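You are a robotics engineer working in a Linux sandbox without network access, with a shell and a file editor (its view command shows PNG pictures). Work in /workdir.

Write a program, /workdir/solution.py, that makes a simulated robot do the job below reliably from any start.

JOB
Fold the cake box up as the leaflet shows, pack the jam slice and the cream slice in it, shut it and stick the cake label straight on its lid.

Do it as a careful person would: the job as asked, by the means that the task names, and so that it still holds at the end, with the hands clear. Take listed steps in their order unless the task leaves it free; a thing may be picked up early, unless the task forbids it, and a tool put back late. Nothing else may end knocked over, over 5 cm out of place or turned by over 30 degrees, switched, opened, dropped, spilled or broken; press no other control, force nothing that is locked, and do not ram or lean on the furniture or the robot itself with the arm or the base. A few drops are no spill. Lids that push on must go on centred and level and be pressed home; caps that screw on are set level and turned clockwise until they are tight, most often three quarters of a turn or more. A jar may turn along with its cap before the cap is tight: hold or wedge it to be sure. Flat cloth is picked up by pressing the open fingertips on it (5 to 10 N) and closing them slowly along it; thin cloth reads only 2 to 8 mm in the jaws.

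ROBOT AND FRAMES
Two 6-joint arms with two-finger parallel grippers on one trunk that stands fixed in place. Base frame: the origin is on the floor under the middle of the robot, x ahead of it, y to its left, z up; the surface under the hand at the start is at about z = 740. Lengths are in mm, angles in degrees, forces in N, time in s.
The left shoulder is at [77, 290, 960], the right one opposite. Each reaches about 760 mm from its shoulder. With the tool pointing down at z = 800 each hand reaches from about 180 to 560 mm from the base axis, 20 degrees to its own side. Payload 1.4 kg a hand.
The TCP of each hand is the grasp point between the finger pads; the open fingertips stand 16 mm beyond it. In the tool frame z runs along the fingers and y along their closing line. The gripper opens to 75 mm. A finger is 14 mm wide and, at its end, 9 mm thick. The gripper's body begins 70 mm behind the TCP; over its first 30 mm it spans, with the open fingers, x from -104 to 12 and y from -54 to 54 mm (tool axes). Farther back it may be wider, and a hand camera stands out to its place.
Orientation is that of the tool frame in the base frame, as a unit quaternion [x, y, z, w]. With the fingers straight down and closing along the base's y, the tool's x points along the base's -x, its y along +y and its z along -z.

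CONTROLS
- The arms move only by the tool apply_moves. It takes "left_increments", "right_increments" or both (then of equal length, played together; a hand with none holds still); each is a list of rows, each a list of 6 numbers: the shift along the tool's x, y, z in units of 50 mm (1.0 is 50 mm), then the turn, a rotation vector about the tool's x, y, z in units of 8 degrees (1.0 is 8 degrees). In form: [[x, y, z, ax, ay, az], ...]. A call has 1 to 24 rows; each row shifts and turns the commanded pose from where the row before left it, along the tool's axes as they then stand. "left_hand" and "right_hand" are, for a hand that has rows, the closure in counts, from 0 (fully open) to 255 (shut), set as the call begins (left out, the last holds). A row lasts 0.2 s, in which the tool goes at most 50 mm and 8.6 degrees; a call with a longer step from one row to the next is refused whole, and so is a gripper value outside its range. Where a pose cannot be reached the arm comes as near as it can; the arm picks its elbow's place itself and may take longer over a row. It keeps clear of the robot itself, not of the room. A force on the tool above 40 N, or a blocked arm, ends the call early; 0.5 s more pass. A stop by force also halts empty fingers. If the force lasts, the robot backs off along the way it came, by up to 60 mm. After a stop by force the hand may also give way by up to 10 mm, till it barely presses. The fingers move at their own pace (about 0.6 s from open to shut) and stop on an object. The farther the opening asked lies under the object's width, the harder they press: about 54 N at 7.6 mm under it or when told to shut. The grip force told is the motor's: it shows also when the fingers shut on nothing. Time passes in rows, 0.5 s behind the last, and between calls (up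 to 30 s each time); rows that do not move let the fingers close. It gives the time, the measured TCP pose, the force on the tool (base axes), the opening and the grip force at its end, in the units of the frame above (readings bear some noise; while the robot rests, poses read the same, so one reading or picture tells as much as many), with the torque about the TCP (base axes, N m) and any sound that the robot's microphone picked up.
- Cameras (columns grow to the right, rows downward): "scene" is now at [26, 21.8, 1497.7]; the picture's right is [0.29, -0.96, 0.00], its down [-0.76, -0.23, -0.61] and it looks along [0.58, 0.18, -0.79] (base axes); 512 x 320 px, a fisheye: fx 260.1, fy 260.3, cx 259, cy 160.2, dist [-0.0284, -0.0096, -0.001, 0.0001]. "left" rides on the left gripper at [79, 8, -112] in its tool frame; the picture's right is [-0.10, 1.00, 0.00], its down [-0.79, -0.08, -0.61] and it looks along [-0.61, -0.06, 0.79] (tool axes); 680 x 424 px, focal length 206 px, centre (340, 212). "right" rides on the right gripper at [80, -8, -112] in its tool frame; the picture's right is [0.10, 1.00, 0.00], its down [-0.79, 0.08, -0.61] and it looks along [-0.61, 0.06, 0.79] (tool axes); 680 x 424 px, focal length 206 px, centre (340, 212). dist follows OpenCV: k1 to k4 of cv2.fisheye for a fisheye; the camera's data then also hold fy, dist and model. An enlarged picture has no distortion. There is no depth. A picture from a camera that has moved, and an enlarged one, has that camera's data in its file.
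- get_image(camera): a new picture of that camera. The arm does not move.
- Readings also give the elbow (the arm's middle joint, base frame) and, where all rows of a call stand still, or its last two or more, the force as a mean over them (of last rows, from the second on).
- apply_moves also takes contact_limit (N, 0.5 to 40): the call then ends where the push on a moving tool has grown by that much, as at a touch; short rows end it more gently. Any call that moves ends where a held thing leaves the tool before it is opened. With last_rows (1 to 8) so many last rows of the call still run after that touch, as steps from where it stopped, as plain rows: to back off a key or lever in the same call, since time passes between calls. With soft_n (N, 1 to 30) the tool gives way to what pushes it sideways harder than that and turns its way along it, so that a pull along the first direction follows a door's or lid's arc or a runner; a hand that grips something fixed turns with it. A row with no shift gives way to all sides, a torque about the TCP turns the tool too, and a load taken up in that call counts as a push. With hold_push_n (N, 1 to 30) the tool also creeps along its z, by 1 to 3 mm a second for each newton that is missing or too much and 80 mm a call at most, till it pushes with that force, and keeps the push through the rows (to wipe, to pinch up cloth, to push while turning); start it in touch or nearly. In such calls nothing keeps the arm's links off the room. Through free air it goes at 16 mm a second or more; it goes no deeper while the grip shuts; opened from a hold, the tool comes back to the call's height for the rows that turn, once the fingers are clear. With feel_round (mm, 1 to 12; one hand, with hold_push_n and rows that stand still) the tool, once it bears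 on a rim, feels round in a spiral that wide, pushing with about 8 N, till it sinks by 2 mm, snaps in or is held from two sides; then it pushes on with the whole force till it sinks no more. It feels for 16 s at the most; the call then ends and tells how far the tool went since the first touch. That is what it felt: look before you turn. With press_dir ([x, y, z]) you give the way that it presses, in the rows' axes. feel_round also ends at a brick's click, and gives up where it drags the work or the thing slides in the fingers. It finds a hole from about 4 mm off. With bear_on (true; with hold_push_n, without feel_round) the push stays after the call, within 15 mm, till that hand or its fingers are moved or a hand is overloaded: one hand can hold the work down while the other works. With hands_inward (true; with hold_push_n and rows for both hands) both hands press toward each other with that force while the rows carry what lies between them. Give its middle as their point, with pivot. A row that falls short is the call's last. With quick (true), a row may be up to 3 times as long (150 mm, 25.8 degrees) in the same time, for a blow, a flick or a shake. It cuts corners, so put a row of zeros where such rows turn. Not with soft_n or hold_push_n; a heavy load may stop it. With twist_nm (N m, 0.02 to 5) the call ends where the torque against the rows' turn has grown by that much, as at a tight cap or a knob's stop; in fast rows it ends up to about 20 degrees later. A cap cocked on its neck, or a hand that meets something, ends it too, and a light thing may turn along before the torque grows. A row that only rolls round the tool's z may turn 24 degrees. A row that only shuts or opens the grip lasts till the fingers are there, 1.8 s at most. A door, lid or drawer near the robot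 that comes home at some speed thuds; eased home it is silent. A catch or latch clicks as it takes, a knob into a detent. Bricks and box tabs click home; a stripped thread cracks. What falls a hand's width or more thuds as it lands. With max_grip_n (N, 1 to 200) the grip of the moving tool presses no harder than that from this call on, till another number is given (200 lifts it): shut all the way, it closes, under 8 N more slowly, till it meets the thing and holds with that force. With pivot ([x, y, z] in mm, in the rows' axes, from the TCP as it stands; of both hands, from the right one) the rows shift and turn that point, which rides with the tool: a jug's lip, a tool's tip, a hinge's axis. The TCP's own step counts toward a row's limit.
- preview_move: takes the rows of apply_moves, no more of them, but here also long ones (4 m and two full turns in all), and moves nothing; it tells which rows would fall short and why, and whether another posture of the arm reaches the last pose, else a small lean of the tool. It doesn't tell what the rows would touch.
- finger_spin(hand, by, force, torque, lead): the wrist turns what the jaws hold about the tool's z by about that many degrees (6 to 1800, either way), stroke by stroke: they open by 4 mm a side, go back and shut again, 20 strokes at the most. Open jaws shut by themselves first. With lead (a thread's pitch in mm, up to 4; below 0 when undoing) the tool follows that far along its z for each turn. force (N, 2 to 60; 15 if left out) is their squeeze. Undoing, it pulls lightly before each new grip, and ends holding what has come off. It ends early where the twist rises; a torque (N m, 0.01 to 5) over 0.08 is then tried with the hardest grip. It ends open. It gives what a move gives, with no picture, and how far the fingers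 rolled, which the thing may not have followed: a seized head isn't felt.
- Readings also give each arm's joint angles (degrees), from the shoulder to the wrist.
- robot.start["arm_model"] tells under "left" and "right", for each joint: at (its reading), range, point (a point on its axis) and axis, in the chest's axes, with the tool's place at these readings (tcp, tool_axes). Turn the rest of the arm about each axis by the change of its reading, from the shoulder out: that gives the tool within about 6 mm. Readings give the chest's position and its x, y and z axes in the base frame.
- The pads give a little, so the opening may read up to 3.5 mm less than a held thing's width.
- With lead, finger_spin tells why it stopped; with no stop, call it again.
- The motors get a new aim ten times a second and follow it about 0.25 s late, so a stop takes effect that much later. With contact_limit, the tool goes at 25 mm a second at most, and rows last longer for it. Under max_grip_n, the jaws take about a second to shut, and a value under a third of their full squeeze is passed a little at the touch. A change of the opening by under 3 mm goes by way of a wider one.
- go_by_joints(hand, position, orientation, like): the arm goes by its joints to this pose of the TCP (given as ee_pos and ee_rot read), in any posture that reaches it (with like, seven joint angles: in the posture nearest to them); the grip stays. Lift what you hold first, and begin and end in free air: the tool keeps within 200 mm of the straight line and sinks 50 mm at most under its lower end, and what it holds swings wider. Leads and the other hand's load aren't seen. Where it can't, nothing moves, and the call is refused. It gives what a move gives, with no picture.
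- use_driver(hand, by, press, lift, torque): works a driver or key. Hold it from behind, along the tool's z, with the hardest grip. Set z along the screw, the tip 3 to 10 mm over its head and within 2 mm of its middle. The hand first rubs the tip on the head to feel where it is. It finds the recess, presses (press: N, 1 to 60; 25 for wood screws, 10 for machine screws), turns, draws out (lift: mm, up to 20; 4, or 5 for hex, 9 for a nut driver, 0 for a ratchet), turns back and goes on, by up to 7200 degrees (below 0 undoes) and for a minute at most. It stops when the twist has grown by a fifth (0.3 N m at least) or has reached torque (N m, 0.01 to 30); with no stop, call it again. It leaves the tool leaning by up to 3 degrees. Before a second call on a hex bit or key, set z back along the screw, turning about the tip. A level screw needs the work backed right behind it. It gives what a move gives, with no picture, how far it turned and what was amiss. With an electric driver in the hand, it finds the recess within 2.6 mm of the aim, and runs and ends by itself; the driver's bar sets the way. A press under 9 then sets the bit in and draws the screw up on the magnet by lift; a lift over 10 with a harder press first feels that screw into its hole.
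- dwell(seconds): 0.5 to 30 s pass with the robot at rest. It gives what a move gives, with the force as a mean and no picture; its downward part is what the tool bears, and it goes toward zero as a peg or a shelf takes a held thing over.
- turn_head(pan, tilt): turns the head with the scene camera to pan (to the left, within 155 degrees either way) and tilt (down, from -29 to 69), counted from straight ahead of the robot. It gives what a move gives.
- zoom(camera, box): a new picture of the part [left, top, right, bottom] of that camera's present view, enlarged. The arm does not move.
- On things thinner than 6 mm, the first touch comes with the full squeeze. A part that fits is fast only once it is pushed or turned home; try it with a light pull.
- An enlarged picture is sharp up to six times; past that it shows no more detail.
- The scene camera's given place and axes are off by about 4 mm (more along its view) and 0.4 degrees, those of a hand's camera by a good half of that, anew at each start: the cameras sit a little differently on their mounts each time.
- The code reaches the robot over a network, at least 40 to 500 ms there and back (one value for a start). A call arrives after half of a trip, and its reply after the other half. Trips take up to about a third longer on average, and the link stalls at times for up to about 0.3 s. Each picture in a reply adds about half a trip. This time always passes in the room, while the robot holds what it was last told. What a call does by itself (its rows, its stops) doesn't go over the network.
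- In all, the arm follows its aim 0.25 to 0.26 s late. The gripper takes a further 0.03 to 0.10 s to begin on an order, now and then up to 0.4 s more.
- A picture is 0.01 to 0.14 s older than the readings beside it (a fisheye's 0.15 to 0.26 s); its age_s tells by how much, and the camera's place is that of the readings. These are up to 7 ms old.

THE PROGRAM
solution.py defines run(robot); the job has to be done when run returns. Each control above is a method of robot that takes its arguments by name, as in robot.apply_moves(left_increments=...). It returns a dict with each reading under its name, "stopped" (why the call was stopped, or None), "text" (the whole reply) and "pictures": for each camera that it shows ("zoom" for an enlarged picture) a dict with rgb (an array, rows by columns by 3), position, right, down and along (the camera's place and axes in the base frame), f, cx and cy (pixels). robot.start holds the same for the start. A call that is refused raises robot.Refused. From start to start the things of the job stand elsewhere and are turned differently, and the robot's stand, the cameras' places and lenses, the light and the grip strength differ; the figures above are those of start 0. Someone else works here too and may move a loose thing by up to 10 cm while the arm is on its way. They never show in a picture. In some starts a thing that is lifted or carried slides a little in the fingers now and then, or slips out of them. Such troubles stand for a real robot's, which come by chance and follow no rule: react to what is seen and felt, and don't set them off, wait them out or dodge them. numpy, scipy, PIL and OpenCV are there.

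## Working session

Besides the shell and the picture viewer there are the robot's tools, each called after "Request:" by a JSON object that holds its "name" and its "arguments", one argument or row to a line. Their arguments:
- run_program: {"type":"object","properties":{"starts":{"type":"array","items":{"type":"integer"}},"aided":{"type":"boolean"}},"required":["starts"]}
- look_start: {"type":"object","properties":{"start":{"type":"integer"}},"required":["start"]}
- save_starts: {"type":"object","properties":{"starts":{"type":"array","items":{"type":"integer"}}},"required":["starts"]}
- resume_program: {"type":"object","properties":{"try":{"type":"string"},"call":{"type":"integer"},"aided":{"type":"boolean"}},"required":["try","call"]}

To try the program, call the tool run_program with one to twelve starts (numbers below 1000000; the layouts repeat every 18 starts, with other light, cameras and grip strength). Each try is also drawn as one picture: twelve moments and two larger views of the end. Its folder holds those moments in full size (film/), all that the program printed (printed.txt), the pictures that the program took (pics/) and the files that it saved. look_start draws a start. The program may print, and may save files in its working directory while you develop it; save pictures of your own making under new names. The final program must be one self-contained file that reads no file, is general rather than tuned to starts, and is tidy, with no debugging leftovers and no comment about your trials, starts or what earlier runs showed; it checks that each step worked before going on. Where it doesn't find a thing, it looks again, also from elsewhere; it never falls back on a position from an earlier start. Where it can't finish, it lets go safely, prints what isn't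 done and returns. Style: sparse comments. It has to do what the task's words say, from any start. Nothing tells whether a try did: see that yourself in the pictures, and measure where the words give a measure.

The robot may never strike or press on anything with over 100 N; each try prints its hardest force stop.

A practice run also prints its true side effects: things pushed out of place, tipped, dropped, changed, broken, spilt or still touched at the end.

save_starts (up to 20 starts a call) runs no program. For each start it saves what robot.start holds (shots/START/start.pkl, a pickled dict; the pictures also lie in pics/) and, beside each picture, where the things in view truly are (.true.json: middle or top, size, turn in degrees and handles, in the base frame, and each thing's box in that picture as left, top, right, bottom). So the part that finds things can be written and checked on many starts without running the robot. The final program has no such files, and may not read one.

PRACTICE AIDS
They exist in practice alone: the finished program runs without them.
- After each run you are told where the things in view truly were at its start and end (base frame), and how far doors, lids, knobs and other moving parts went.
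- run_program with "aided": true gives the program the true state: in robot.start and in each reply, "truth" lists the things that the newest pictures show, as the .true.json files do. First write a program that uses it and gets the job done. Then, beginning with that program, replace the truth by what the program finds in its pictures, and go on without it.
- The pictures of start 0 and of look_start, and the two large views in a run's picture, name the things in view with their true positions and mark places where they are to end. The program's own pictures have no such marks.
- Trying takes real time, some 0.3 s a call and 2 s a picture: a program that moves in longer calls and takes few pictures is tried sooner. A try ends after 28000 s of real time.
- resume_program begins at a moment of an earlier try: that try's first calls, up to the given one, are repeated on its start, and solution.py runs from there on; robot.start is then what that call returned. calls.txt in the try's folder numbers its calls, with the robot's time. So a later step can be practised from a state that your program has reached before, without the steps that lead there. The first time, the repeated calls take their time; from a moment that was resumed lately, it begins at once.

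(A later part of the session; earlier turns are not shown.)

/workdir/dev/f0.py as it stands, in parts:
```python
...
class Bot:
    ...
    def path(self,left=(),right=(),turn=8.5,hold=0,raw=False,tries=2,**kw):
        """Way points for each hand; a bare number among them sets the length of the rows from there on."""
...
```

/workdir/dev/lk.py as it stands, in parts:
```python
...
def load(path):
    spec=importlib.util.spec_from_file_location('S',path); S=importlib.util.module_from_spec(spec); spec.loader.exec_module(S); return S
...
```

```bash
cd /workdir; sed -n 200,380p dev/f2.py; cat dev/f3.py
```

```text
    if x: b.O=b.O+(b.at(h)-b.O-b.B@V(s*u,-46,0))*(1,1,0)
def finger_depth(R,n,height):
    """How far the shut fingers stand out from their tip's middle along n, up to this height above it."""
    P=V(*[(x,y*(8+.3*d),-d) for d in range(0,50,3) for x in(7.5,-7.5-.84*d) for y in(1,-1)])@R.T
    return (P[P[:,2]<height]@n).max()
def ear(b,h,wall):
    """Sweeps the ear of the front ('f') or back ('b') wall round into the box."""
    hold_front(b,OTHER[h],47 if h=='right' else 44); W,U,Vv=look(b,h); s=SIDE[h]; t=1 if wall=='b' else -1; hinge=h[0]+wall+'e'; a=min(b.A[hinge],-10); upright=b.A[wall+'w']; Q=rot(U,t*(upright-90))
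    touch(b,**{wall+'w':upright,hinge:a}); tell(b,wall+'w',hinge,h[0]+'lw','l')
    def f(a,roll,near,out,z,r,force=0,up=0):
        d,n=(Q@(s*U*cosd(x)-t*Vv*sind(x)) for x in(a,a+90)); R=expm(cross(Z,s*U*out-Vv*near))@frame(-Z,s*U*sind(roll)-Vv*cosd(roll))
        P=W(s*83.3,t*46,.7)+d*r+Q@Z*z-n*(.8+finger_depth(R,n,43-z))-R[:,2]*up
        return tip(P,R,F=n*force+Z*(20<a<130 and force>0))
    if wall=='f':
        first=(a-18,55,5,7,24,28); half=((a+5,55,7,10,24,28,.5),(0,55,14,20,24,28,1),(30,50,18,21,24,28,1.5),(60,35,20,14,24,28,1.5),(90,15,19,5,24,28,1.7))
        rest=((120,12,15,3,25,28,1.7),(148,14,8,2,27,28,2),(175,16,3,1,27,28,2.5)); off=((150,14,8,2,27,28),(115,12,15,3,25,28),(80,15,19,5,24,28),(62,20,19,7,26,28))
    else:
        z=20 if upright>82 else 13; first=(a-13,112,-10,33,25,35); half=((a+5,104,-8,30,25,33,.5),(10,80,0,22,26,30,1),(40,45,15,16,26,30,1.7),(68,10,27,14,25,32,2.2),(95,-15,33,14,24,33,2.5))
        rest=((122,-22,36,10,z+2,33,2.7),(148,-15,38,4,z,33,2.7),(174,0,38,0,z,32,2.7)); off=((150,-15,38,4,z,33),(115,-22,36,10,z+2,33),(80,-5,30,14,24,33),(62,10,27,14,26,32))
    b.go(h,f(*first,up=70),f(*first,up=32),gap=0); b.settle(h); peek(b,h); b.go(h,15,f(*first)); b.expect(**{hinge:(88,35)}); touch(b,wall+'w',hinge); st(b,'at',h)
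    if wall=='b' and h=='right': b.expect(bw=(62,10),lbe=(-10,8))
    b.go(h,12,*[f(*p) for p in half]); st(b,90,h); b.go(h,10,*[f(*p) for p in rest],hold=1); st(b,170,h)
    b.go(h,15,*[f(*p) for p in off]); touch(b,wall+'w',hinge,**{hinge:88}); b.go(h,25,f(*off[-1],up=60)); peek(b,h); st(b,'ear',h); touch(b); confirm(b,h,**{hinge:68})
def hold_back(b,h):
    """Stands the back wall upright by the ear at the end that is still flat."""
    W,U,Vv=look(b,h); s=SIDE[h]; start,bent=b.A['bw'],b.A[h[0]+'be']; touch(b,bw=start,**{h[0]+'be':bent})
    def along(a): return s*U*cosd(a)-Vv*sind(a)
    def f(angle,bent=-10,up=0,down=0):
        R=rot(U,max(angle-90,(angle-90)*.4))@rot(cross(Z,along(-10)),24)@frame(-Z,along(-10))
        return tip(W(s*83.3,46,.7)+rot(U,angle-90)@(along(bent)*27+Z*24)-R[:,2]*up,R,F=-Z*down)
    b.go(h,f(start,bent,70),f(start,bent,35),gap=36); b.settle(h); peek(b,h); b.go(h,15,f(start,bent)); touch(b,'bw',h[0]+'be'); b.go(h,f(start+3),gap=14); b.grip(h,0,45); st(b,'ear held',h)
    b.exits[h]=([f(85)],24,[f(85,up=35),f(85,up=70)]); b.expect(bw=(86,2.5)); touch(b,'bw',h[0]+'be',bw=86)
    b.go(h,6,f(82,down=5),f(97,down=9),turn=4,hold=2); st(b,'upright',h); b.go(h,6,f(86,down=4),turn=4,hold=1); st(b,'eased',h)
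def start_side(b,h):
    """Pulls the outer wall off the table by the inner wall."""
    W,U,Vv=look(b,h); s=SIDE[h]
    def f(a,lean,up=0):
        Q=rot(Vv,-s*lean)
        return tip(W(s*(85.6+53*cosd(a)),-8,53*sind(a))+Q@Z*(24+up),Q@rot(U,15)@frame(-Z,-Vv))
    R=f(0,-6)[1]; P=W(s*handle_at(b,h[0]),-8,24); touch(b,*[h[0]+n for n in('ow','wt','iw')]); b.go(h,tip(P+Z*65,R),tip(P+Z*38,R),gap=42); b.settle(h); peek(b,h); b.go(h,15,tip(P,R)); b.grip(h,0,25)
    touch(b,*[h[0]+n for n in('fe','be','ow','wt','iw')]); b.go(h,12,f(0,0),f(20,5),f(40,10),f(58,12)); st(b,'pull',h); b.go(h,15,f(40,12),f(25,12)); b.grip(h,30); b.go(h,25,f(25,0,25))
def side_wall(b,h):
    """Raises the outer wall, rolls the inner wall over the ears and pinches its tab into the slot."""
    g=OTHER[h]; hold_front(b,g,47 if h=='right' else 44); W,U,Vv=look(b,h); s=SIDE[h]; start=b.A[h[0]+'ow']; tell(b,'fw','bw',*[h[0]+n for n in('fe','be','ow','wt','iw')])
    def f(u,z,lean,gap,inward=0,down=0):
        return tip(W(s*u,-4,z),rot(Vv,s*lean)@rot(U,22)@frame(-Z,-Vv),(0,-s*gap/2,16),-s*U*inward-Z*down)
    def outside(a,push): return f(86.3+52.3*cosd(a),52.3*sind(a)-11,0,75,push,-1)
    def expect(**hinges): b.expect(**{h[0]+n:prior for n,prior in hinges.items()})
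    if start<15: start_side(b,h); b.go(h,25,f(168,82,0,75))
    b.go(h,25,f(150,78,0,75),f(147,62,0,75),gap=75); peek(b,h); b.go(h,25,f(147,8,0,75)); st(b,'free',h); expect(ow=(88,3),wt=(90,5),iw=(80,8),fe=(89,2),be=(89,2))
    b.go(h,7,outside(22,0),outside(22,4),outside(40,4),outside(58,3),outside(75,2)); st(b,75,h); b.go(h,8,f(92,42,0,75,1),f(88,42,20,75),f(88,43,45,75)); st(b,'tilt',h)
    b.go(h,f(88,43,45,40),gap=40,hold=1); b.go(h,8,f(88,40,0,40,0,1),f(88,26,0,40,0,2),f(88,9,0,40,0,3),3.5,f(88,3,0,40,0,4),f(88,2,0,40,0,7),hold=1); st(b,'down',h)
    clicks=b.clicks; b.exits[h]=([f(86.5,3,0,6,0,1)],18,[20,f(92,40,0,18),40,f(92,90,0,18)])
    for gap in(28,18,11):
        b.go(h,4,f(87,3,0,gap,0,2),gap=gap,hold=2); st(b,gap,h)
        if gap==18 and h=='right':
            touch(b,'fw','bw',**{'r'+n:88 for n in('ow','wt','iw')}); release(b,g); hold_back(b,g); touch(b,*[h[0]+n for n in('fe','be','ow','wt','iw')]); st(b,gap,h)
    for force in(5,8,3,6):
        if b.clicks>clicks: break
        b.go(h,5,f(87,13,0,11),gap=11); b.grip(h,0,force); st(b,'pinch',h)
        for down in(4+force,8+force):
            if b.clicks==clicks: b.go(h,4,f(86.5,3,0,6,0,down),hold=3); st(b,'slide',h)
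        b.go(h,f(86.5,3,0,6,0,1))
    b.exits[h]=([b.aim[h]],*b.exits[h][1:]); touch(b,*[h[0]+n for n in('fe','be','ow','wt','iw')],**{h[0]+n:90 for n in('fe','be','ow','wt','iw')}); release(b,h); peek(b,h); st(b,'side',h)
    if h=='right': touch(b,'bw','lbe'); release(b,g)
    if b.clicks>clicks: expect(ow=(89.5,2),wt=(93,3),iw=(86,3))
    else: expect(ow=(75,15),iw=(70,15))
    touch(b); confirm(b,*[k for k in HANDS if k not in b.exits],**{h[0]+'ow':80,h[0]+'iw':70})
def wing_in(b,h):
    """Pushes the lid's wing back upright if it has been knocked outward."""
    hinge=h[0]+'lw'; b.expect(**{hinge:(90,12)}); W,U,Vv=look(b,h); s=SIDE[h]; e=slant(Vv); wall=b.A['bw']; lid=wall+b.A['l']; tell(b,hinge,'l','bw')
    def f(a,r):
        P=W(s*(78+r*cosd(a)),46,0)+52*e(wall)+52*e(lid)+e(lid+90)*r*sind(a)
        return tip(P,rot(Vv,s*24)@rot(U,12)@frame(-Z,-Vv),(0,-8*s,16))
    if b.A[hinge]<85:
        touch(b,hinge); b.go(h,25,f(62,62),f(52,38),gap=0); b.settle(h); b.go(h,8,f(75,31),f(92,30),f(108,30),hold=1); st(b,'wing in',h)
        b.go(h,15,f(85,31),f(60,40),30,f(62,75)); st(b,'wing',h); confirm(b,h,**{hinge:76})
'# ---- the lid and its label'
def follow(b,h,bias,across,*way,gap=None):
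    """Goes through the way points and makes up, across the given axis, for what the load holds the fingers back."""
    for p,R,F,spot in way:
        for _ in range(4):
            b.go(h,8,(p+bias,R,F,spot),turn=5,gap=gap); miss=p+R@V(*spot)-b.at(h); miss-=across*(miss@across); bias=np.clip(bias+.8*miss,-25,25)
            if norm(miss)<1.6: break
        st(b,np.round(b.B.T@bias)[1:],h)
    return bias
def backstop(b,h):
    """Sets the shut fingers against the back wall; gives how far behind its place that wall's top then is."""
    U,Vv=b.B.T[:2]; s=SIDE[h]; R=rot(Vv,s*58)@rot(U,-11)@frame(-Z,-Vv); wall=46.8+42/np.tan(np.radians(b.A['bw']))
    def f(u,v,z,force=0): return tip(b.O+b.B@V(s*u,v,z),R,(7.5,0,16),-Vv*force)
    way=[f(150,-10,95),f(135,70,85),f(40,66,45),f(-10,62,35)]; b.go(h,*way,gap=0); b.settle(h); b.exits[h]=((),0,[way[3],48,*way[2::-1]]); touch(b,'bw')
    b.go(h,6,f(-10,wall+2,35),f(-10,wall,35,1.5),hold=2); st(b,'backstop',h)
    return (b.at(h)-b.O)@Vv-wall
def tuck_in(b,h):
    """Bends the tuck flap in and leads the lid by it into the box, while the other hand keeps the box from sliding."""
    s=SIDE[h]; g=OTHER[h]; hold_front(b,g,42,42,4,90,max(350,b.table['edge']+60))
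    W,U,Vv=look(b,h); e=slant(Vv); hinge=W(s*36,46,.7)+52*e(b.A['bw']); lid,flap=b.A['bw']+b.A['l'],b.A['tf']; tell(b,'fw','bw','l','tf','llw','rlw')
    def tool(lean): return rot(U,lean)@rot(Vv,s*15)@frame(-Z,s*U)
    far=np.sign(tool(0)[:,1]@Vv)
    def edge(lid,flap,lean,force=0,shift=0): return tip(hinge+89.6*e(lid)+46.4*e(lid+flap)+shift,tool(lean),(7.5,-far*34,3),-force*e(lid))
    def push(lid,flap,lean,force,gap=44):
        outer=8*(lid+flap<180+lean); P=hinge+89.6*e(lid)+(29+outer)*e(lid+flap)-.75*e(lid+flap+90)
        return tip(P,tool(lean),(7.5,-far*(gap/2+outer),16),-force*e(lid))
    def press(lid,lean,gap,force,up=0): return tip(hinge+60*e(lid)-.75*e(lid+90)+Z*up,tool(lean),(7.5,far*gap/2,16),-Z*force)
    touch(b,'tf','l'); b.go(h,edge(lid,flap,28,0,Vv*20+Z*35),30,edge(lid,flap,28,0,Vv*20-Z*4),gap=44); bias=follow(b,h,np.zeros(3),U,edge(lid,flap,28,0,Vv*8)); peek(b,h)
    b.expect(l=(93,8))
    bias=follow(b,h,bias,U,edge(lid+1,flap+7,28,1,-Z*3),edge((lid+55)/2,(flap+70)/2,28,1.5),edge(53,71,24,2.5),push(64,87,15,3),push(73,99,6,3.5),push(80,104,-2,3.8))
    bias=follow(b,h,bias,U,push(88,104,-7,3.8,38),gap=38); touch(b,'fw',l=2,tf=108); release(b,g); hinge=hinge+Vv*backstop(b,g); touch(b,'tf','l','llw','rlw'); glance(b)
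    down=((100,107,-8),(112,109,-3),(125,111,10),(137,111,22),(147,111,30),(156,109,30)); bias=follow(b,h,bias,U,*[push(*p,4,38) for p in down]); touch(b,'tf','l','llw','rlw',l=68,tf=105); glance(b)
    for lid,lean,gap,force in((160,20,42,2),(163,8,54,2),(172,-5,62,3),(180,-5,62,4)): bias=follow(b,h,bias,U,press(lid,lean,gap,force),gap=gap); touch(b,'tf','l',l=88,tf=90)
    p,*rest=press(180,-5,62,7); b.go(h,6,(p+bias,*rest),hold=2); st(b,'home',h)
    b.go(h,6,press(180,-5,62,0),press(180,-5,62,0,12),30,press(180,-5,62,0,70)); st(b,'shut',h); release(b,g)
def press_home(b,h):
    """Presses the lid down and draws it forward, so that the tuck flap bears on the front wall."""
    W,U,Vv=look(b,*HANDS); s=SIDE[h]; R=rot(U,25)@rot(Vv,s*15)@frame(-Z,s*U); far=np.sign(R[:,1]@Vv); touch(b,'l','tf','fw'); tell(b,'fw','bw','l','tf')
    def f(gap,z,force=0): return tip(W(s*25,-7,z),R,(7.5,far*gap/2,16),-Z*force)
    b.go(h,f(70,120),f(70,85),gap=70); b.settle(h); b.go(h,10,f(70,54),f(70,53,8),hold=2); b.expect(l=(90,10),tf=(85,10),bw=(88,2.5)); st(b,'pressed',h)
    for gap in(58,49,44,39,50,62): b.go(h,6,f(gap,53,8 if gap<60 else 0),gap=gap,max_grip_n=6,hold=3); st(b,gap,h)
    b.go(h,10,f(62,70),35,f(62,120),max_grip_n=200); st(b,'left',h)
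def lid_down(b):
    """Measures the box, and tells whether its lid covers the slices or has sprung back."""
    if b.prior['l'][0]>0:
        b.expect(l=(93,8),tf=(84,8),llw=(88,5),rlw=(88,5))
        with suppress(Upset):
            W=look(b,*HANDS,least=.82)[0]; mouth=V(*[[W(u,v,52) for u in range(-66,67,4)] for v in range(-30,37,4)])
            if sample(b.sight.card.astype(np.float32),project(b.sight.c,mouth)).mean()>.9: return True
    b.expect(l=(-58,15),tf=(46,8),llw=(90,12),rlw=(90,12)); look(b,*HANDS)
    return False
def shut_lid(b):
    down=lid_down(b); h='left' if b.O[1]>15 else 'right'
    if not down and b.A['l']<-20: tuck_in(b,h); down=lid_down(b)
    if not down: raise Upset('the tuck flap has missed the box')
    press_home(b,h); confirm(b,*HANDS,l=82)
def check_label(b,h):
    """A label that is well held shows its strawberry between the fingers, above their tips."""
    c=b.hand_view(h)[0]; p,R=b.pose(h); y,z=np.meshgrid(np.arange(-14,15.),np.arange(-40,61.))
    red=cv2.blur(tones(sample(c['rgb'],project(c,p+np.stack(np.broadcast_arrays(-45,y,z),-1)@R.T)))[...,1],(9,7)); note('  held',16-z.flat[red.argmax()],round(float(red.max()-np.median(red)),2))
    if red.max()-np.median(red)<.6 or z.flat[red.argmax()]>10: raise Upset('the label is not in the fingers')
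def take_label(b,h):
    """Bows the label up between the fingers, so that they keep off its glue."""
    b.stow(h); look(b,OTHER[h]); P,yaw=locate(b,LABEL); along=rot(Z,yaw)[:,1]; R=frame(-Z,-along); P=P-along*24.5
    b.go(h,tip(P+Z*60,R),tip(P+Z*25,R),gap=62); b.settle(h,2); P=close_look(b,h,LABEL)-along*24.5; b.go(h,tip(P+Z*12,R),8,tip(P+Z*5,R)); b.settle(h,2)
    def depth(): return P[2]-b.at(h)[2]
    for k in range(5):
        if depth()<3.2: b.nudge(h,-Z*min(4-depth(),6)-along*2*(k>2),4)
    '# sinking while the jaws close slowly makes the label bow upward'
    b.grip(h,52); b.exits[h]=([tip(P+Z*4,R)],58,[tip(P+Z*60,R)]); note('  sunk',round(depth(),1)); b.nudge(h,-Z*7,1,gap=38.5,max_grip_n=6,hold=1); note('  sunk',round(depth(),1),b.gap(h))
    for _ in range(3):
        if depth()<8.5 or b.gap(h)>45: b.nudge(h,-Z*2-along*1.5,1.2,hold=1); note('  sunk',round(depth(),1),b.gap(h))
    b.grip(h,38.5,rows=2); b.go(h,8,tip(P+Z*8,R),hold=1); check_label(b,h)
    b.exits[h]=((25,tip(P+Z*40,R),8,tip(P+Z*2,R)),*b.exits[h][1:]); b.go(h,20,tip(P+Z*40,R),hold=1); check_label(b,h)
def on_lid(b,c):
    score,P,yaw=find(c,LABEL,b.O+b.B@V(22,0,54),40,heading(b.B),(210,130,145)); note('  label',round(score,2),(P-b.O)@b.B,round(yaw-heading(b.B),1))
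    return (P,yaw) if score>.5 else None
def lay_label(b):
    h='right'; take_label(b,h); touch(b,'l'); W=bring_over(b,h,lambda W:[tip(W(22,-27,z),frame(-Z,-b.B[:,1])) for z in(115,80)])
    U,Vv=b.B.T[:2]; R=frame(-Z,-Vv); Q=W(22,-27,54.5); b.settle(h,2); peek(b,h); b.go(h,8,tip(Q,R),hold=1); b.settle(h); st(b,'lay',h); del b.exits[h]
    '# small steps let the bow out gently, so that the label drops straight'
    for gap in(43,46.5,50,58): b.grip(h,gap,rows=2)
    for _ in range(3):
        b.go(h,10,tip(Q+Z*30,R),hold=1)
        if on_lid(b,b.hand_view(h)[0]): return
        '# it may cling to a finger: wipe its far end on to the lid'
        b.go(h,10,tip(Q+Z*2,R),*[tip(Q,rot(U,-lean)@R,(-7.5,0,16)) for lean in(10,32)],hold=2)
    raise Upset('the label is not on the lid')
def press_label(b):
    h='right'; look(b,*HANDS); found=on_lid(b,b.sight.c)
    if not found: raise Upset('the label is not on the lid')
    P,yaw=found; along=rot(Z,yaw)[:,1]; R=frame(-Z,-along); touch(b,'l'); b.go(h,tip(P+Z*50,R),gap=12)
    for v in(0,-24,24):
        Q=P+along*v; b.go(h,tip(Q+Z*12,R),hold=1); b.go(h,8,tip(Q,R),tip(Q,R,F=-Z*5),hold=2); b.go(h,15,tip(Q+Z*12,R))
    b.go(h,tip(Q+Z*70,R)); confirm(b,*HANDS,l=82); found=on_lid(b,b.sight.c)
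    if not found: raise Upset('the label is not on the lid')
    if abs(found[1]-heading(b.B))>10: raise Undone('the label sits crooked')
'# ---- the job'
def back_off(b):
    """Lets go with both hands, the working one first, and moves them aside."""
    for h in sorted(HANDS,key=lambda h:h in b.exits):
        with suppress(Upset,b.robot.Refused):
            p,R=b.pose(h)
            if h in b.exits: release(b,h)
            elif p[2]<TABLE+150: b.go(h,(p,R)); b.grip(h,b.gap(h)+22); b.go(h,20,(p-R[:,2]*40,R),(p-R[:,2]*40+Z*40,R))
    for h in HANDS:
        with suppress(Upset,b.robot.Refused): b.aside(h)
def attempt(b,step,*args):
    for _ in range(3):
        before=dict(b.prior); note('==',step.__name__,*[a for a in args if np.isscalar(a)])
        try: return step(b,*args)
        except(Upset,b.robot.Refused) as upset: trouble=str(upset); dev_upset(b,step,upset)
        '# the hinges now stand somewhere between where they were and where they should be'
        for hinge,(mean,spread) in b.prior.items(): b.prior[hinge]=((2*mean+before[hinge][0])/3,max(spread,abs(mean-before[hinge][0])/3.5))
        back_off(b)
    raise Undone(trouble)
def fold_box(b):
    attempt(b,calibrate)
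    for name in(LABEL,*SLICES): attempt(b,locate,name)
    stops=stages(b); first=first_hand(b); second=OTHER[first]; moves=[(first,SIDE[first])]
    if b.B[0,1]<0:
        '# the lid points at the robot: each hand turns the blank half of the way'
        stops.insert(0,(np.maximum(stops[1][0],(380,-np.inf,0)),0)); second='left'; moves=[('left',1),('right',1)]
    room=free_room(b,stops,(first,second)); note(stops,first)
    for name in sorted(SLICES,key=lambda n:b.things[n][0][0]): attempt(b,make_room,name,*room)
    attempt(b,side_flap,first,-18 if b.O[0]>345 else 18)
    for move,stop in zip(moves,stops): attempt(b,slide_box,*move,stop)
    attempt(b,side_flap,second,18)
    for h in('right','left'): attempt(b,lid_wing,h)
    attempt(b,slide_box,'right',1,stops[-2])
    for step in(start_front,tuck_flap,back_wall,front_wall): attempt(b,step)
    attempt(b,slide_box,'right',1,stops[-1])
    for h in('right','left'): attempt(b,ear,h,'b'); attempt(b,ear,h,'f'); attempt(b,side_wall,h)
    attempt(b,wing_in,'left'); back_off(b)
def pack_slices(b):
    for name,u in zip(SLICES,(33,-31)): attempt(b,pack,name,u)
def shut_box(b): attempt(b,wing_in,'right'); attempt(b,shut_lid)
def label_box(b): attempt(b,lay_label); attempt(b,press_label)
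def run(robot):
    b=Bot(robot); parts={'folding the box':fold_box,'packing the slices':pack_slices,'shutting the box':shut_box,'sticking the label on':label_box}
    try:
        for name in list(parts): parts[name](b); del parts[name]
    except Exception as trouble: print(f'Not done: {", ".join(parts)} ({trouble})')
    back_off(b)
```

```bash
cd /workdir; ls runs/097_start213 runs/097_start213/pics | head -60; grep -n "lay_label" -A60 runs/097_start213/log.txt | cut -c1-200 | head -90
```

```text
runs/097_start213:
calls.txt
film
film.png
hist.pkl
log.txt
marks.pkl
pics
printed.txt
solution.py

runs/097_start213/pics:
000_left.json
000_left.png
000_right.json
000_right.png
000_scene.json
000_scene.png
003_scene.json
003_scene.png
004_zoom.json
004_zoom.png
005_zoom.json
005_zoom.png
008_right.json
008_right.png
010_right.json
010_right.png
013_right.json
013_right.png
015_right.json
015_right.png
018_right.json
018_right.png
022_left.json
022_left.png
024_left.json
024_left.png
027_left.json
027_left.png
029_left.json
029_left.png
032_left.json
032_left.png
034_zoom.json
034_zoom.png
035_scene.json
035_scene.png
036_zoom.json
036_zoom.png
037_scene.json
037_scene.png
038_zoom.json
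038_zoom.png
039_scene.json
039_scene.png
040_zoom.json
040_zoom.png
041_zoom.json
041_zoom.png
234:== lay_label
235-500 LOOK q0.93 [1.1 0.3] 0.5  tf85-5 rlw101-13 llw98-10
236-501 FOUND cake label 0.82 [ 537.5 -473.7  815. ] -76 [0.1 0.6] 0.3
237-  close cake label 0.82 [3.4 2.1 0. ] 1.1
238-  sunk 3.2
239-  sunk 9.7 38.5
240-  held -8.0 1.29
241:514 UPSET lay_label the label is not in the fingers
242:== lay_label
243-520 LOOK q0.93 [0.9 0.2] 0.5  tf85-5 rlw101-13 llw98-10
244-521 FOUND cake label 0.83 [ 537.3 -473.6  815. ] -76 [-0.   0.7] -0.1
245-  close cake label 0.81 [3.2 1.5 0. ] 1.5
246-  sunk 3.5
247-  sunk 6.2 38.0
248-  sunk 10.0 37.9
249-  held -18.0 1.35
250:536 UPSET lay_label the label is not in the fingers
251:== lay_label
252-542 LOOK q0.93 [0.9 0.3] 0.6  tf85-5 rlw101-13 llw98-10
253-543 FOUND cake label 0.83 [ 537.2 -473.6  815. ] -77 [-0.1  0.7] 0.3
254-  close cake label 0.82 [3.3 1.6 0. ] 1.1
255-  sunk 5.6
256-  sunk 8.4 38.2
257-  sunk 10.1 38.2
258-  held -7.0 1.32
259:557 UPSET lay_label the label is not in the fingers
260-Not done: sticking the label on (the label is not in the fingers)
```

```bash
cd /workdir; grep -n "== ear right b" -A120 runs/097_start221/log.txt | cut -c1-220 | head -130
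```

```text
98:== ear right b
99-223 STRAY 0
100-226 391 held fw=88 bw=76 | 369 0 -90.0  [-51 -47  28] [  3   5 -12]
101-227 LOOK q0.83 [0.  0.3] 0.7  rlw100+9 lfe-24-8
102-230 399 at bw=76? rbe=-24 rlw=118 l=-63 | 370 0 -89.0  [98 98 17] [ 0 -9 -1]
103-231 403 90 bw=70 rbe=108 rlw=100 l=-63? | 370 0 -89.0 2 [81 26 37] [-1 -4  5]
104-232 406 170 bw=53 rbe=172 rlw=100 l=-64 | 370 0 -89.0  [52 53 24] [-5  3 -1]
105-234 410 ear bw=53? rbe=91 rlw=100? l=-64? | 370 0 -89.0  [129   8  80] [ 0 -4  3]
106-236 LOOK q0.85 [-0.2 -0.3] -0.1  l-64+4 tf46+10 rlw100+4 lfe-24-8 llw100+4
107-== ear right f
108-239 418 at fw=88 rfe=-24 rlw=100? l=-64? | 370 0 -89.0  [ 93 -75  23] [ 1 -2  1]
109-240 421 90 fw=88 rfe=90 rlw=100? l=-64? | 371 1 -89.0  [ 92 -13  28] [-4  1  1]
110-241 423 170 fw=88 rfe=172 rlw=100? l=-64? | 370 0 -90.0  [ 65 -35  28] [-5  0  0]
111-243 427 ear fw=88 rfe=88 rlw=100? l=-64? | 370 0 -89.0  [120 -49  80] [ 0 -1  3]
112-245 LOOK q0.84 [-0.1 -0.2] -0.2  lfe-24-8
113-== side_wall right
114-250 440 pull fw=88 bw=59? rfe=88 rbe=91 row=55 rwt=48 riw=-1 | 370 -1 -90.0  [111  -6  66] [-4  1  2]
115-256 447 free fw=88 bw=59? rfe=88 rbe=91 row=24 rwt=74 riw=0 | 370 -1 -89.0 1 [147  -1   7] [ 1 -4  1]
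116-257 451 75 fw=88 bw=73 rfe=89 rbe=91 row=85 rwt=74 riw=0 | 370 0 -89.0  [90  3 41] [-4  2  2]
117-258 453 tilt fw=88 bw=73 rfe=89 rbe=91 row=83 rwt=74 riw=0 | 370 0 -89.0  [93 -4 40] [-1  0  0]
118-  [260] ['stopped in row 20 (right hand): the force on the tool passed its limit at 40 N (the readings are from after the stop); the commanded pose is now the measured one']
119-261 461 down fw=88 bw=73 rfe=92 rbe=91 row=84 rwt=-3 riw=101 | 371 -1 -90.0 1 [84 -3  3] [ 0 -1 -8]
120-262 463 28 fw=88 bw=73 rfe=92 rbe=91 row=83 rwt=-2 riw=101 | 371 -1 -90.0 1 [80 -1  5] [ 3 -2 -2]
121-263 465 18 fw=88 bw=73 rfe=92 rbe=91 row=80 rwt=0 riw=101 | 371 -1 -90.0 1 [78 -1  5] [ 4 -2 -2]
122-269 LOOK q0.85 [-1.1 -0.2] 0.4 tilt1 l-64+7 rlw100+9 row80+8 rwt1+90 riw101-18
123-274 482 ear held fw=84 bw=73? rfe=92 rbe=91 row=79 rwt=1 riw=101 | 370 -1 -90.0  [-113   52   21] [ 0 -4  0]
124-275 485 upright fw=84 bw=73? rfe=92 rbe=91 row=79 rwt=2 riw=101 | 370 -1 -90.0  [-113   47   21] [-2 -9 -7]
125-276 486 eased fw=84 bw=73? rfe=92 rbe=91 row=79 rwt=2 riw=101 | 369 -2 -90.0  [-112   49   21] [ 2  5 -3]
126-276 486 18 fw=84 bw=73? rfe=92 rbe=91 row=79 rwt=2 riw=101 | 369 -2 -90.0  [80 -3  4] [ 2 -1 -2]
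127-277 488 11 fw=84 bw=73? rfe=92 rbe=91 row=78 rwt=2 riw=101 | 369 -2 -90.0  [77 -3  4] [ 4 -1 -1]
128-279 491 pinch fw=84 bw=73? rfe=92 rbe=91 row=76 rwt=12 riw=94 | 368 -4 -90.0 1 [81 -4  8] [ 4 -4  5]
129-280 494 slide fw=84 bw=73? rfe=92 rbe=91 row=75 rwt=13 riw=93 | 367 -5 -90.0  [80 -8  2] [-1  3 -8]
130-281 497 slide fw=84 bw=73? rfe=92 rbe=91 row=75 rwt=13 riw=92 | 367 -5 -90.0  [80 -9  1] [  1   1 -12]
131-284 500 pinch fw=84 bw=73? rfe=92 rbe=91 row=75 rwt=13 riw=92 | 366 -6 -90.0 1 [82 -7  7] [0 0 5]
132-285 504 slide fw=84 bw=73? rfe=92 rbe=91 row=75 rwt=14 riw=92 | 366 -5 -90.0  [ 81 -10   1] [  1   1 -11]
133-286 507 slide fw=84 bw=73? rfe=92 rbe=91 row=75 rwt=14 riw=92 | 366 -5 -90.0  [ 81 -11   0] [  1   1 -15]
134-289 510 pinch fw=84 bw=73? rfe=92 rbe=91 row=75 rwt=14 riw=92 | 365 -7 -90.0 1 [85 -6  7] [-1  0  5]
135-290 514 slide fw=84 bw=73? rfe=92 rbe=91 row=75 rwt=15 riw=91 | 366 -6 -90.0  [82 -7  3] [ 0  1 -7]
136-291 516 slide fw=84 bw=73? rfe=92 rbe=91 row=75 rwt=15 riw=91 | 366 -6 -90.0  [82 -9  2] [ -1   1 -10]
137-294 519 pinch fw=84 bw=73? rfe=92 rbe=91 row=75 rwt=15 riw=90 | 366 -6 -90.0  [84 -6  6] [ 1 -2  6]
138-295 523 slide fw=84 bw=73? rfe=92 rbe=91 row=75 rwt=16 riw=90 | 366 -6 -90.0  [82 -9  2] [ -1   2 -10]
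139-296 525 slide fw=84 bw=73? rfe=92 rbe=91 row=75 rwt=16 riw=90 | 366 -6 -90.0  [ 83 -10   1] [  0   1 -13]
140-300 530 side fw=84 bw=73? rfe=92 rbe=91 row=63 rwt=4 riw=99 | 359 -23 -90.0 17 [ 98 -12  73] [-1  0 10]
141-314 LOOK q0.24 [33.4 76. ] 20.6 tilt49 bw68+21 l-64+15 tf46+9 rlw100+11 row32+29 rwt7+82 riw99-30 lfe-24-9 lbe-17+22 llw100+4
142-314 UPSET side_wall the box is not clear to see
143-== side_wall right
144-323 LOOK q0.22 [28.3 78.8] 18.9 tilt49 bw68+14 l-64+33 rfe92-4 rlw100-9 row31+25 rwt7+79 riw99-49 lfe-24-18 lbe-17+7 llw100+4
145-323 UPSET side_wall the box is not clear to see
146-== side_wall right
147-332 LOOK q0.20 [27.5 79.1] 19.4 tilt49 bw68+18 l-64+25 tf46+6 rfe92-4 rlw100+10 row31+22 rwt7+80 riw99-44 lfe-24-17 lbe-17+7 llw100+4
148-332 UPSET side_wall the box is not clear to see
149-Not done: folding the box, packing the slices, shutting the box, sticking the label on (the box is not clear to see)
```

```bash
cd /workdir; ls runs/097_start213/pics | grep png | tail -22; ls runs/097_start221/pics | grep png | tail -22; cat mont.py; grep -h -A8 "== lay_label" runs/097_start{220,3,212,215,208,209}/log.txt | grep -E "sunk|held|FOUND" | cut -c1-120
```

```text
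448_zoom.png
456_zoom.png
457_zoom.png
459_zoom.png
462_zoom.png
469_zoom.png
506_zoom.png
520_zoom.png
536_zoom.png
548_zoom.png
550_zoom.png
551_zoom.png
555_right.png
565_right.png
571_zoom.png
572_zoom.png
576_right.png
587_right.png
593_zoom.png
594_zoom.png
599_right.png
609_right.png
354_scene.png
355_zoom.png
356_scene.png
357_zoom.png
358_zoom.png
359_scene.png
360_zoom.png
361_scene.png
362_zoom.png
363_scene.png
364_zoom.png
365_scene.png
366_zoom.png
367_zoom.png
368_scene.png
369_zoom.png
370_scene.png
371_zoom.png
372_scene.png
373_zoom.png
374_scene.png
375_zoom.png
import sys,cv2,numpy as np
# mont.py out cols width files...
out,cols,w=sys.argv[1],int(sys.argv[2]),int(sys.argv[3])
ims=[]
for f in sys.argv[4:]:
    i=cv2.imread(f); i=cv2.resize(i,(w,int(i.shape[0]*w/i.shape[1])),interpolation=cv2.INTER_AREA)
    cv2.putText(i,f.split('/')[-1][:-4],(3,14),0,0.5,(0,255,255),1); ims.append(i)
rows=[]
for k in range(0,len(ims),cols):
    r=ims[k:k+cols]; h=max(i.shape[0] for i in r); R=np.zeros((h,w*cols,3),np.uint8)
    for j,i in enumerate(r): R[:i.shape[0],j*w:(j+1)*w]=i
    rows.append(R)
cv2.imwrite('/workdir/pics/'+out+'.png',np.vstack(rows))
502 FOUND cake label 0.82 [ 501.3 -324.7  815. ] -66 [1.9 0.2] 0.6
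  sunk 6.5
  [512] ['stopped in row 6 (right hand): the held thing left the tool; the commanded pose is now the measured one']
  sunk 10.3 37.8
  held 26.0 1.06
  held 27.0 1.05
510 FOUND cake label 0.84 [ 469.9 -370.5  815. ] -108 [-0.2  0.1] -0.1
  sunk 5.2
  sunk 7.6 43.0
  [522] ['stopped in row 4 (right hand): the held thing left the tool; the commanded pose is now the measured one']
  sunk 10.7 38.1
  held 26.0 1.04
595 FOUND cake label 0.85 [ 553.9 -288.5  815. ] -89 [-1.1 -0.8] -0.1
  sunk 4.5
  sunk 10.3 39.0
  held 19.0 0.9
  held 19.0 0.9
581 FOUND cake label 0.81 [ 429.1 -466.3  815. ] -89 [0.4 0.4] -0.4
  sunk 6.2
  [591] ['stopped in row 6 (right hand): the held thing left the tool; the commanded pose is now the measured one']
  sunk 9.8 38.1
  held 18.0 1.01
  held 18.0 1.01
588 FOUND cake label 0.82 [ 336.7 -304.9  815. ] -120 [1.2 0.4] 0.4
  sunk 4.2
  sunk 10.1 38.8
  held 21.0 1.04
  held 21.0 1.02
632 FOUND cake label 0.84 [ 454.2 -399.9  815. ] -86 [0.3 1.2] 0.0
  sunk 4.3
  [643] ['stopped in row 6 (right hand): the held thing left the tool; the commanded pose is now the measured one']
  sunk 10.9 38.4
  held 22.0 1.03
  held 22.0 0.97
```

```bash
cd /workdir; P=runs/097_start213/pics; python3 mont.py m 3 560 $P/555_right.png $P/565_right.png $P/576_right.png $P/587_right.png $P/599_right.png $P/609_right.png; cp pics/m.png pics/m1.png; sed -n '500,520p' runs/097_start213/calls.txt | cut -c1-220; ls runs/097_start221/pics | grep png | awk -F_ '$1>255 && $1<356'
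```

```text
500 1010.0 s zoom
501 1011.2 s zoom
502 1014.5 s apply_moves
503 1015.7 s apply_moves
504 1017.0 s apply_moves
505 1017.5 s get_image
506 1019.2 s apply_moves
507 1020.5 s apply_moves
508 1021.8 s apply_moves
509 1023.3 s apply_moves
510 1024.8 s apply_moves
511 1029.1 s apply_moves
512 1030.5 s apply_moves
513 1032.3 s apply_moves
514 1033.0 s get_image
515 1034.5 s apply_moves
516 1035.9 s apply_moves
517 1037.5 s apply_moves
518 1040.2 s apply_moves
519 1042.2 s apply_moves
520 1042.7 s zoom
256_zoom.png
260_zoom.png
264_zoom.png
274_zoom.png
284_zoom.png
309_zoom.png
349_zoom.png
350_scene.png
351_zoom.png
352_scene.png
353_zoom.png
354_scene.png
355_zoom.png
```

View /workdir/pics/m1.png

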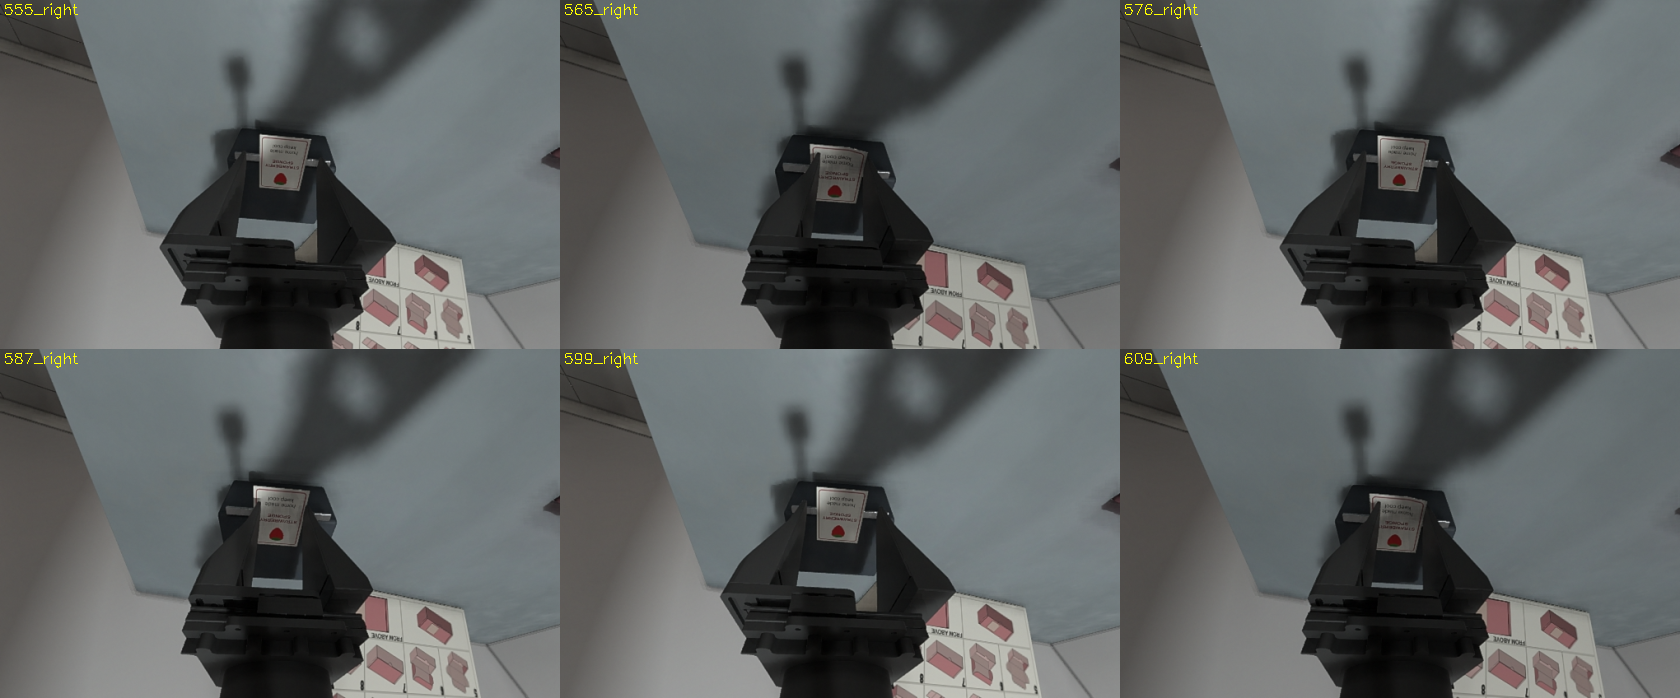

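```bash
cd /workdir; cat > /tmp/c.py <<'E'
import cv2,numpy as np,glob,sys
fs=[f'runs/097_start213/pics/{n}_right.png' for n in(555,565,587,609)]
for s in(208,220):
    fs+=sorted(glob.glob(f'runs/097_start{s}/pics/*_right.png'))[-4:-2]
ims=[]
for f in fs:
    i=cv2.imread(f)[120:300,250:430]; i=cv2.resize(i,None,fx=2.3,fy=2.3,interpolation=cv2.INTER_CUBIC); i=np.clip(i*1.5,0,255).astype(np.uint8); cv2.putText(i,f[14:18]+f[-14:-9],(3,14),0,.5,(0,255,255),1); ims.append(i)
cv2.imwrite('pics/m.png',np.vstack([np.hstack(ims[:4]),np.hstack(ims[4:])]))
E
python3 /tmp/c.py; cat > /tmp/h.py <<'E'
import pickle,sys,numpy as np
np.set_printoptions(precision=1,suppress=True,linewidth=200)
sys.path.insert(0,'/workdir')
H=pickle.load(open(sys.argv[1]+'/hist.pkl','rb')); h=sys.argv[4]
from scipy.spatial.transform import Rotation as Ro
for n,name,kw,cmd,r,p in H:
    if int(sys.argv[2])<=n<=int(sys.argv[3]):
        if h+'_ee_pos' in r:
            R=Ro.from_quat(r[h+'_ee_rot']).as_matrix()
            print(n,name,'cmd',cmd[h][0],'at',np.array(r[h+'_ee_pos']),'z',R[:,2]*57.3,'F',r[h+'_force'],'gap',r[h+'_finger_gap'],r[h+'_gripper_force'],r[h+'_joint angles'],r['stopped'] or '')
        t={x['name']:x for x in r.get('truth',[])}
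        if 'cake label' in t: print('     ',{k:v for k,v in t['cake label'].items() if k in('centre','yaw','tilt','size')})
E
python3 /tmp/h.py runs/097_start213 502 516 right | cut -c1-250
```

```text
502 apply_moves cmd [ 510.4 -480.1  855.1] at [ 510.4 -478.8  857.5] z [  3.5  -2.3 -57.1] F [-13.5, 5.5, -1.4] gap 62.1 0.1 [-18.6, 61.6, 0.0, 39.0, 75.3, 91.1, -31.6] 
      {'centre': [537.0, -475.0, 815.0], 'size': [48.0, 70.0, 0.0], 'yaw': -76.0, 'tilt': 0}
503 apply_moves cmd [ 510.3 -481.7  852.8] at [ 511.2 -479.7  855.9] z [  3.5  -2.4 -57.1] F [-3.4, 1.2, 0.1] gap 62.1 0.1 [-18.6, 62.1, 0.0, 38.5, 75.3, 91.1, -31.6] 
      {'centre': [537.0, -475.0, 815.0], 'size': [48.0, 70.0, 0.0], 'yaw': -76.0, 'tilt': 0}
504 apply_moves cmd [ 509.3 -482.7  852. ] at [ 511.6 -480.9  855.6] z [  3.4  -2.8 -57.1] F [-6.8, 1.3, -1.1] gap 62.1 0.0 [-18.5, 62.3, 0.0, 38.3, 75.3, 91.5, -31.9] 
      {'centre': [537.0, -475.0, 815.0], 'size': [48.0, 70.0, 0.0], 'yaw': -76.0, 'tilt': 0}
      {'centre': [537.0, -475.0, 815.0], 'size': [48.0, 70.0, 0.0], 'yaw': -76.0, 'tilt': 0}
506 apply_moves cmd [ 514.3 -478.1  835.2] at [ 513.4 -478.9  836.6] z [  1.7  -1.9 -57.2] F [-14.8, 4.5, -1.1] gap 62.1 0.1 [-18.4, 67.2, 0.0, 33.1, 77.5, 91.2, -31.6] 
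      {'centre': [537.0, -475.0, 815.0], 'size': [48.0, 70.0, 0.0], 'yaw': -76.0, 'tilt': 0}
507 apply_moves cmd [ 515.1 -476.9  833.9] at [ 515.9 -477.4  835.8] z [  1.4  -1.7 -57.3] F [-10.1, 2.9, -0.8] gap 62.1 0.0 [-18.2, 69.7, 0.0, 28.3, 80.2, 91.2, -31.5] 
      {'centre': [537.0, -475.0, 815.0], 'size': [48.0, 70.0, 0.0], 'yaw': -76.0, 'tilt': 0}
508 apply_moves cmd [ 513.2 -477.6  833.3] at [ 513.3 -477.4  831.8] z [  0.7  -1.3 -57.3] F [2.0, -0.9, 0.2] gap 62.1 0.0 [-18.3, 69.6, 0.0, 29.6, 79.7, 91.1, -31.3] 
      {'centre': [537.0, -475.0, 815.0], 'size': [48.0, 70.0, 0.0], 'yaw': -76.0, 'tilt': 0}
509 apply_moves cmd [ 513.2 -477.6  827.7] at [ 512.2 -477.2  826.6] z [  0.4  -1.3 -57.3] F [4.4, -0.9, 0.6] gap 62.1 0.0 [-18.3, 69.4, 0.0, 31.2, 78.5, 91.1, -31.3] 
      {'centre': [537.0, -475.0, 815.0], 'size': [48.0, 70.0, 0.0], 'yaw': -76.0, 'tilt': 0}
510 apply_moves cmd [ 513.2 -477.6  827.7] at [ 512.6 -478.   827. ] z [  0.5  -1.6 -57.3] F [-0.4, 0.1, -1.0] gap 52.7 0.6 [-18.3, 69.4, 0.0, 31.0, 78.5, 91.3, -31.4] 
      {'centre': [537.0, -475.0, 816.0], 'size': [48.0, 70.0, 0.0], 'yaw': -76.0, 'tilt': 0}
511 apply_moves cmd [ 513.2 -477.6  820.7] at [ 513.4 -476.3  820.5] z [  0.8  -1.2 -57.3] F [3.5, -0.2, 0.2] gap 38.5 0.8 [-18.3, 69.1, 0.0, 33.2, 76.6, 90.8, -31.1] 
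      {'centre': [537.0, -472.0, 807.0], 'size': [48.0, 70.0, 0.0], 'yaw': -76.0, 'tilt': 0}
512 apply_moves cmd [ 513.2 -477.6  820.7] at [ 513.4 -476.3  820.5] z [  0.8  -1.2 -57.3] F [3.1, -0.8, 0.5] gap 38.5 0.9 [-18.3, 69.0, 0.0, 33.2, 76.6, 90.8, -31.1] 
      {'centre': [537.0, -472.0, 807.0], 'size': [48.0, 70.0, 0.0], 'yaw': -76.0, 'tilt': 0}
513 apply_moves cmd [ 513.9 -478.   838.1] at [ 512.6 -476.5  834.4] z [  2.8  -2.  -57.2] F [2.6, -0.7, 0.2] gap 38.5 0.3 [-18.3, 64.1, 0.0, 39.6, 73.2, 91.0, -31.4] 
      {'centre': [537.0, -475.0, 818.0], 'size': [48.0, 70.0, 0.0], 'yaw': -76.0, 'tilt': 0}
      {'centre': [537.0, -475.0, 818.0], 'size': [48.0, 70.0, 0.0], 'yaw': -76.0, 'tilt': 0}
515 apply_moves cmd [ 514.3 -478.1  834.2] at [ 516.3 -478.1  838.6] z [  1.8  -1.6 -57.2] F [-9.3, 3.3, -0.1] gap 38.5 0.2 [-18.3, 68.8, 0.0, 29.4, 79.6, 90.9, -31.5] 
      {'centre': [538.0, -475.0, 822.0], 'size': [48.0, 70.0, 0.0], 'yaw': -76.0, 'tilt': 0}
516 apply_moves cmd [ 514.3 -478.1  834.2] at [ 514.8 -477.6  834.9] z [  1.3  -1.6 -57.3] F [1.2, 0.1, 0.6] gap 58.3 0.0 [-18.3, 68.7, 0.0, 30.5, 79.0, 91.0, -31.4] 
      {'centre': [537.0, -475.0, 815.0], 'size': [48.0, 70.0, 0.0], 'yaw': -76.0, 'tilt': 0}
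```

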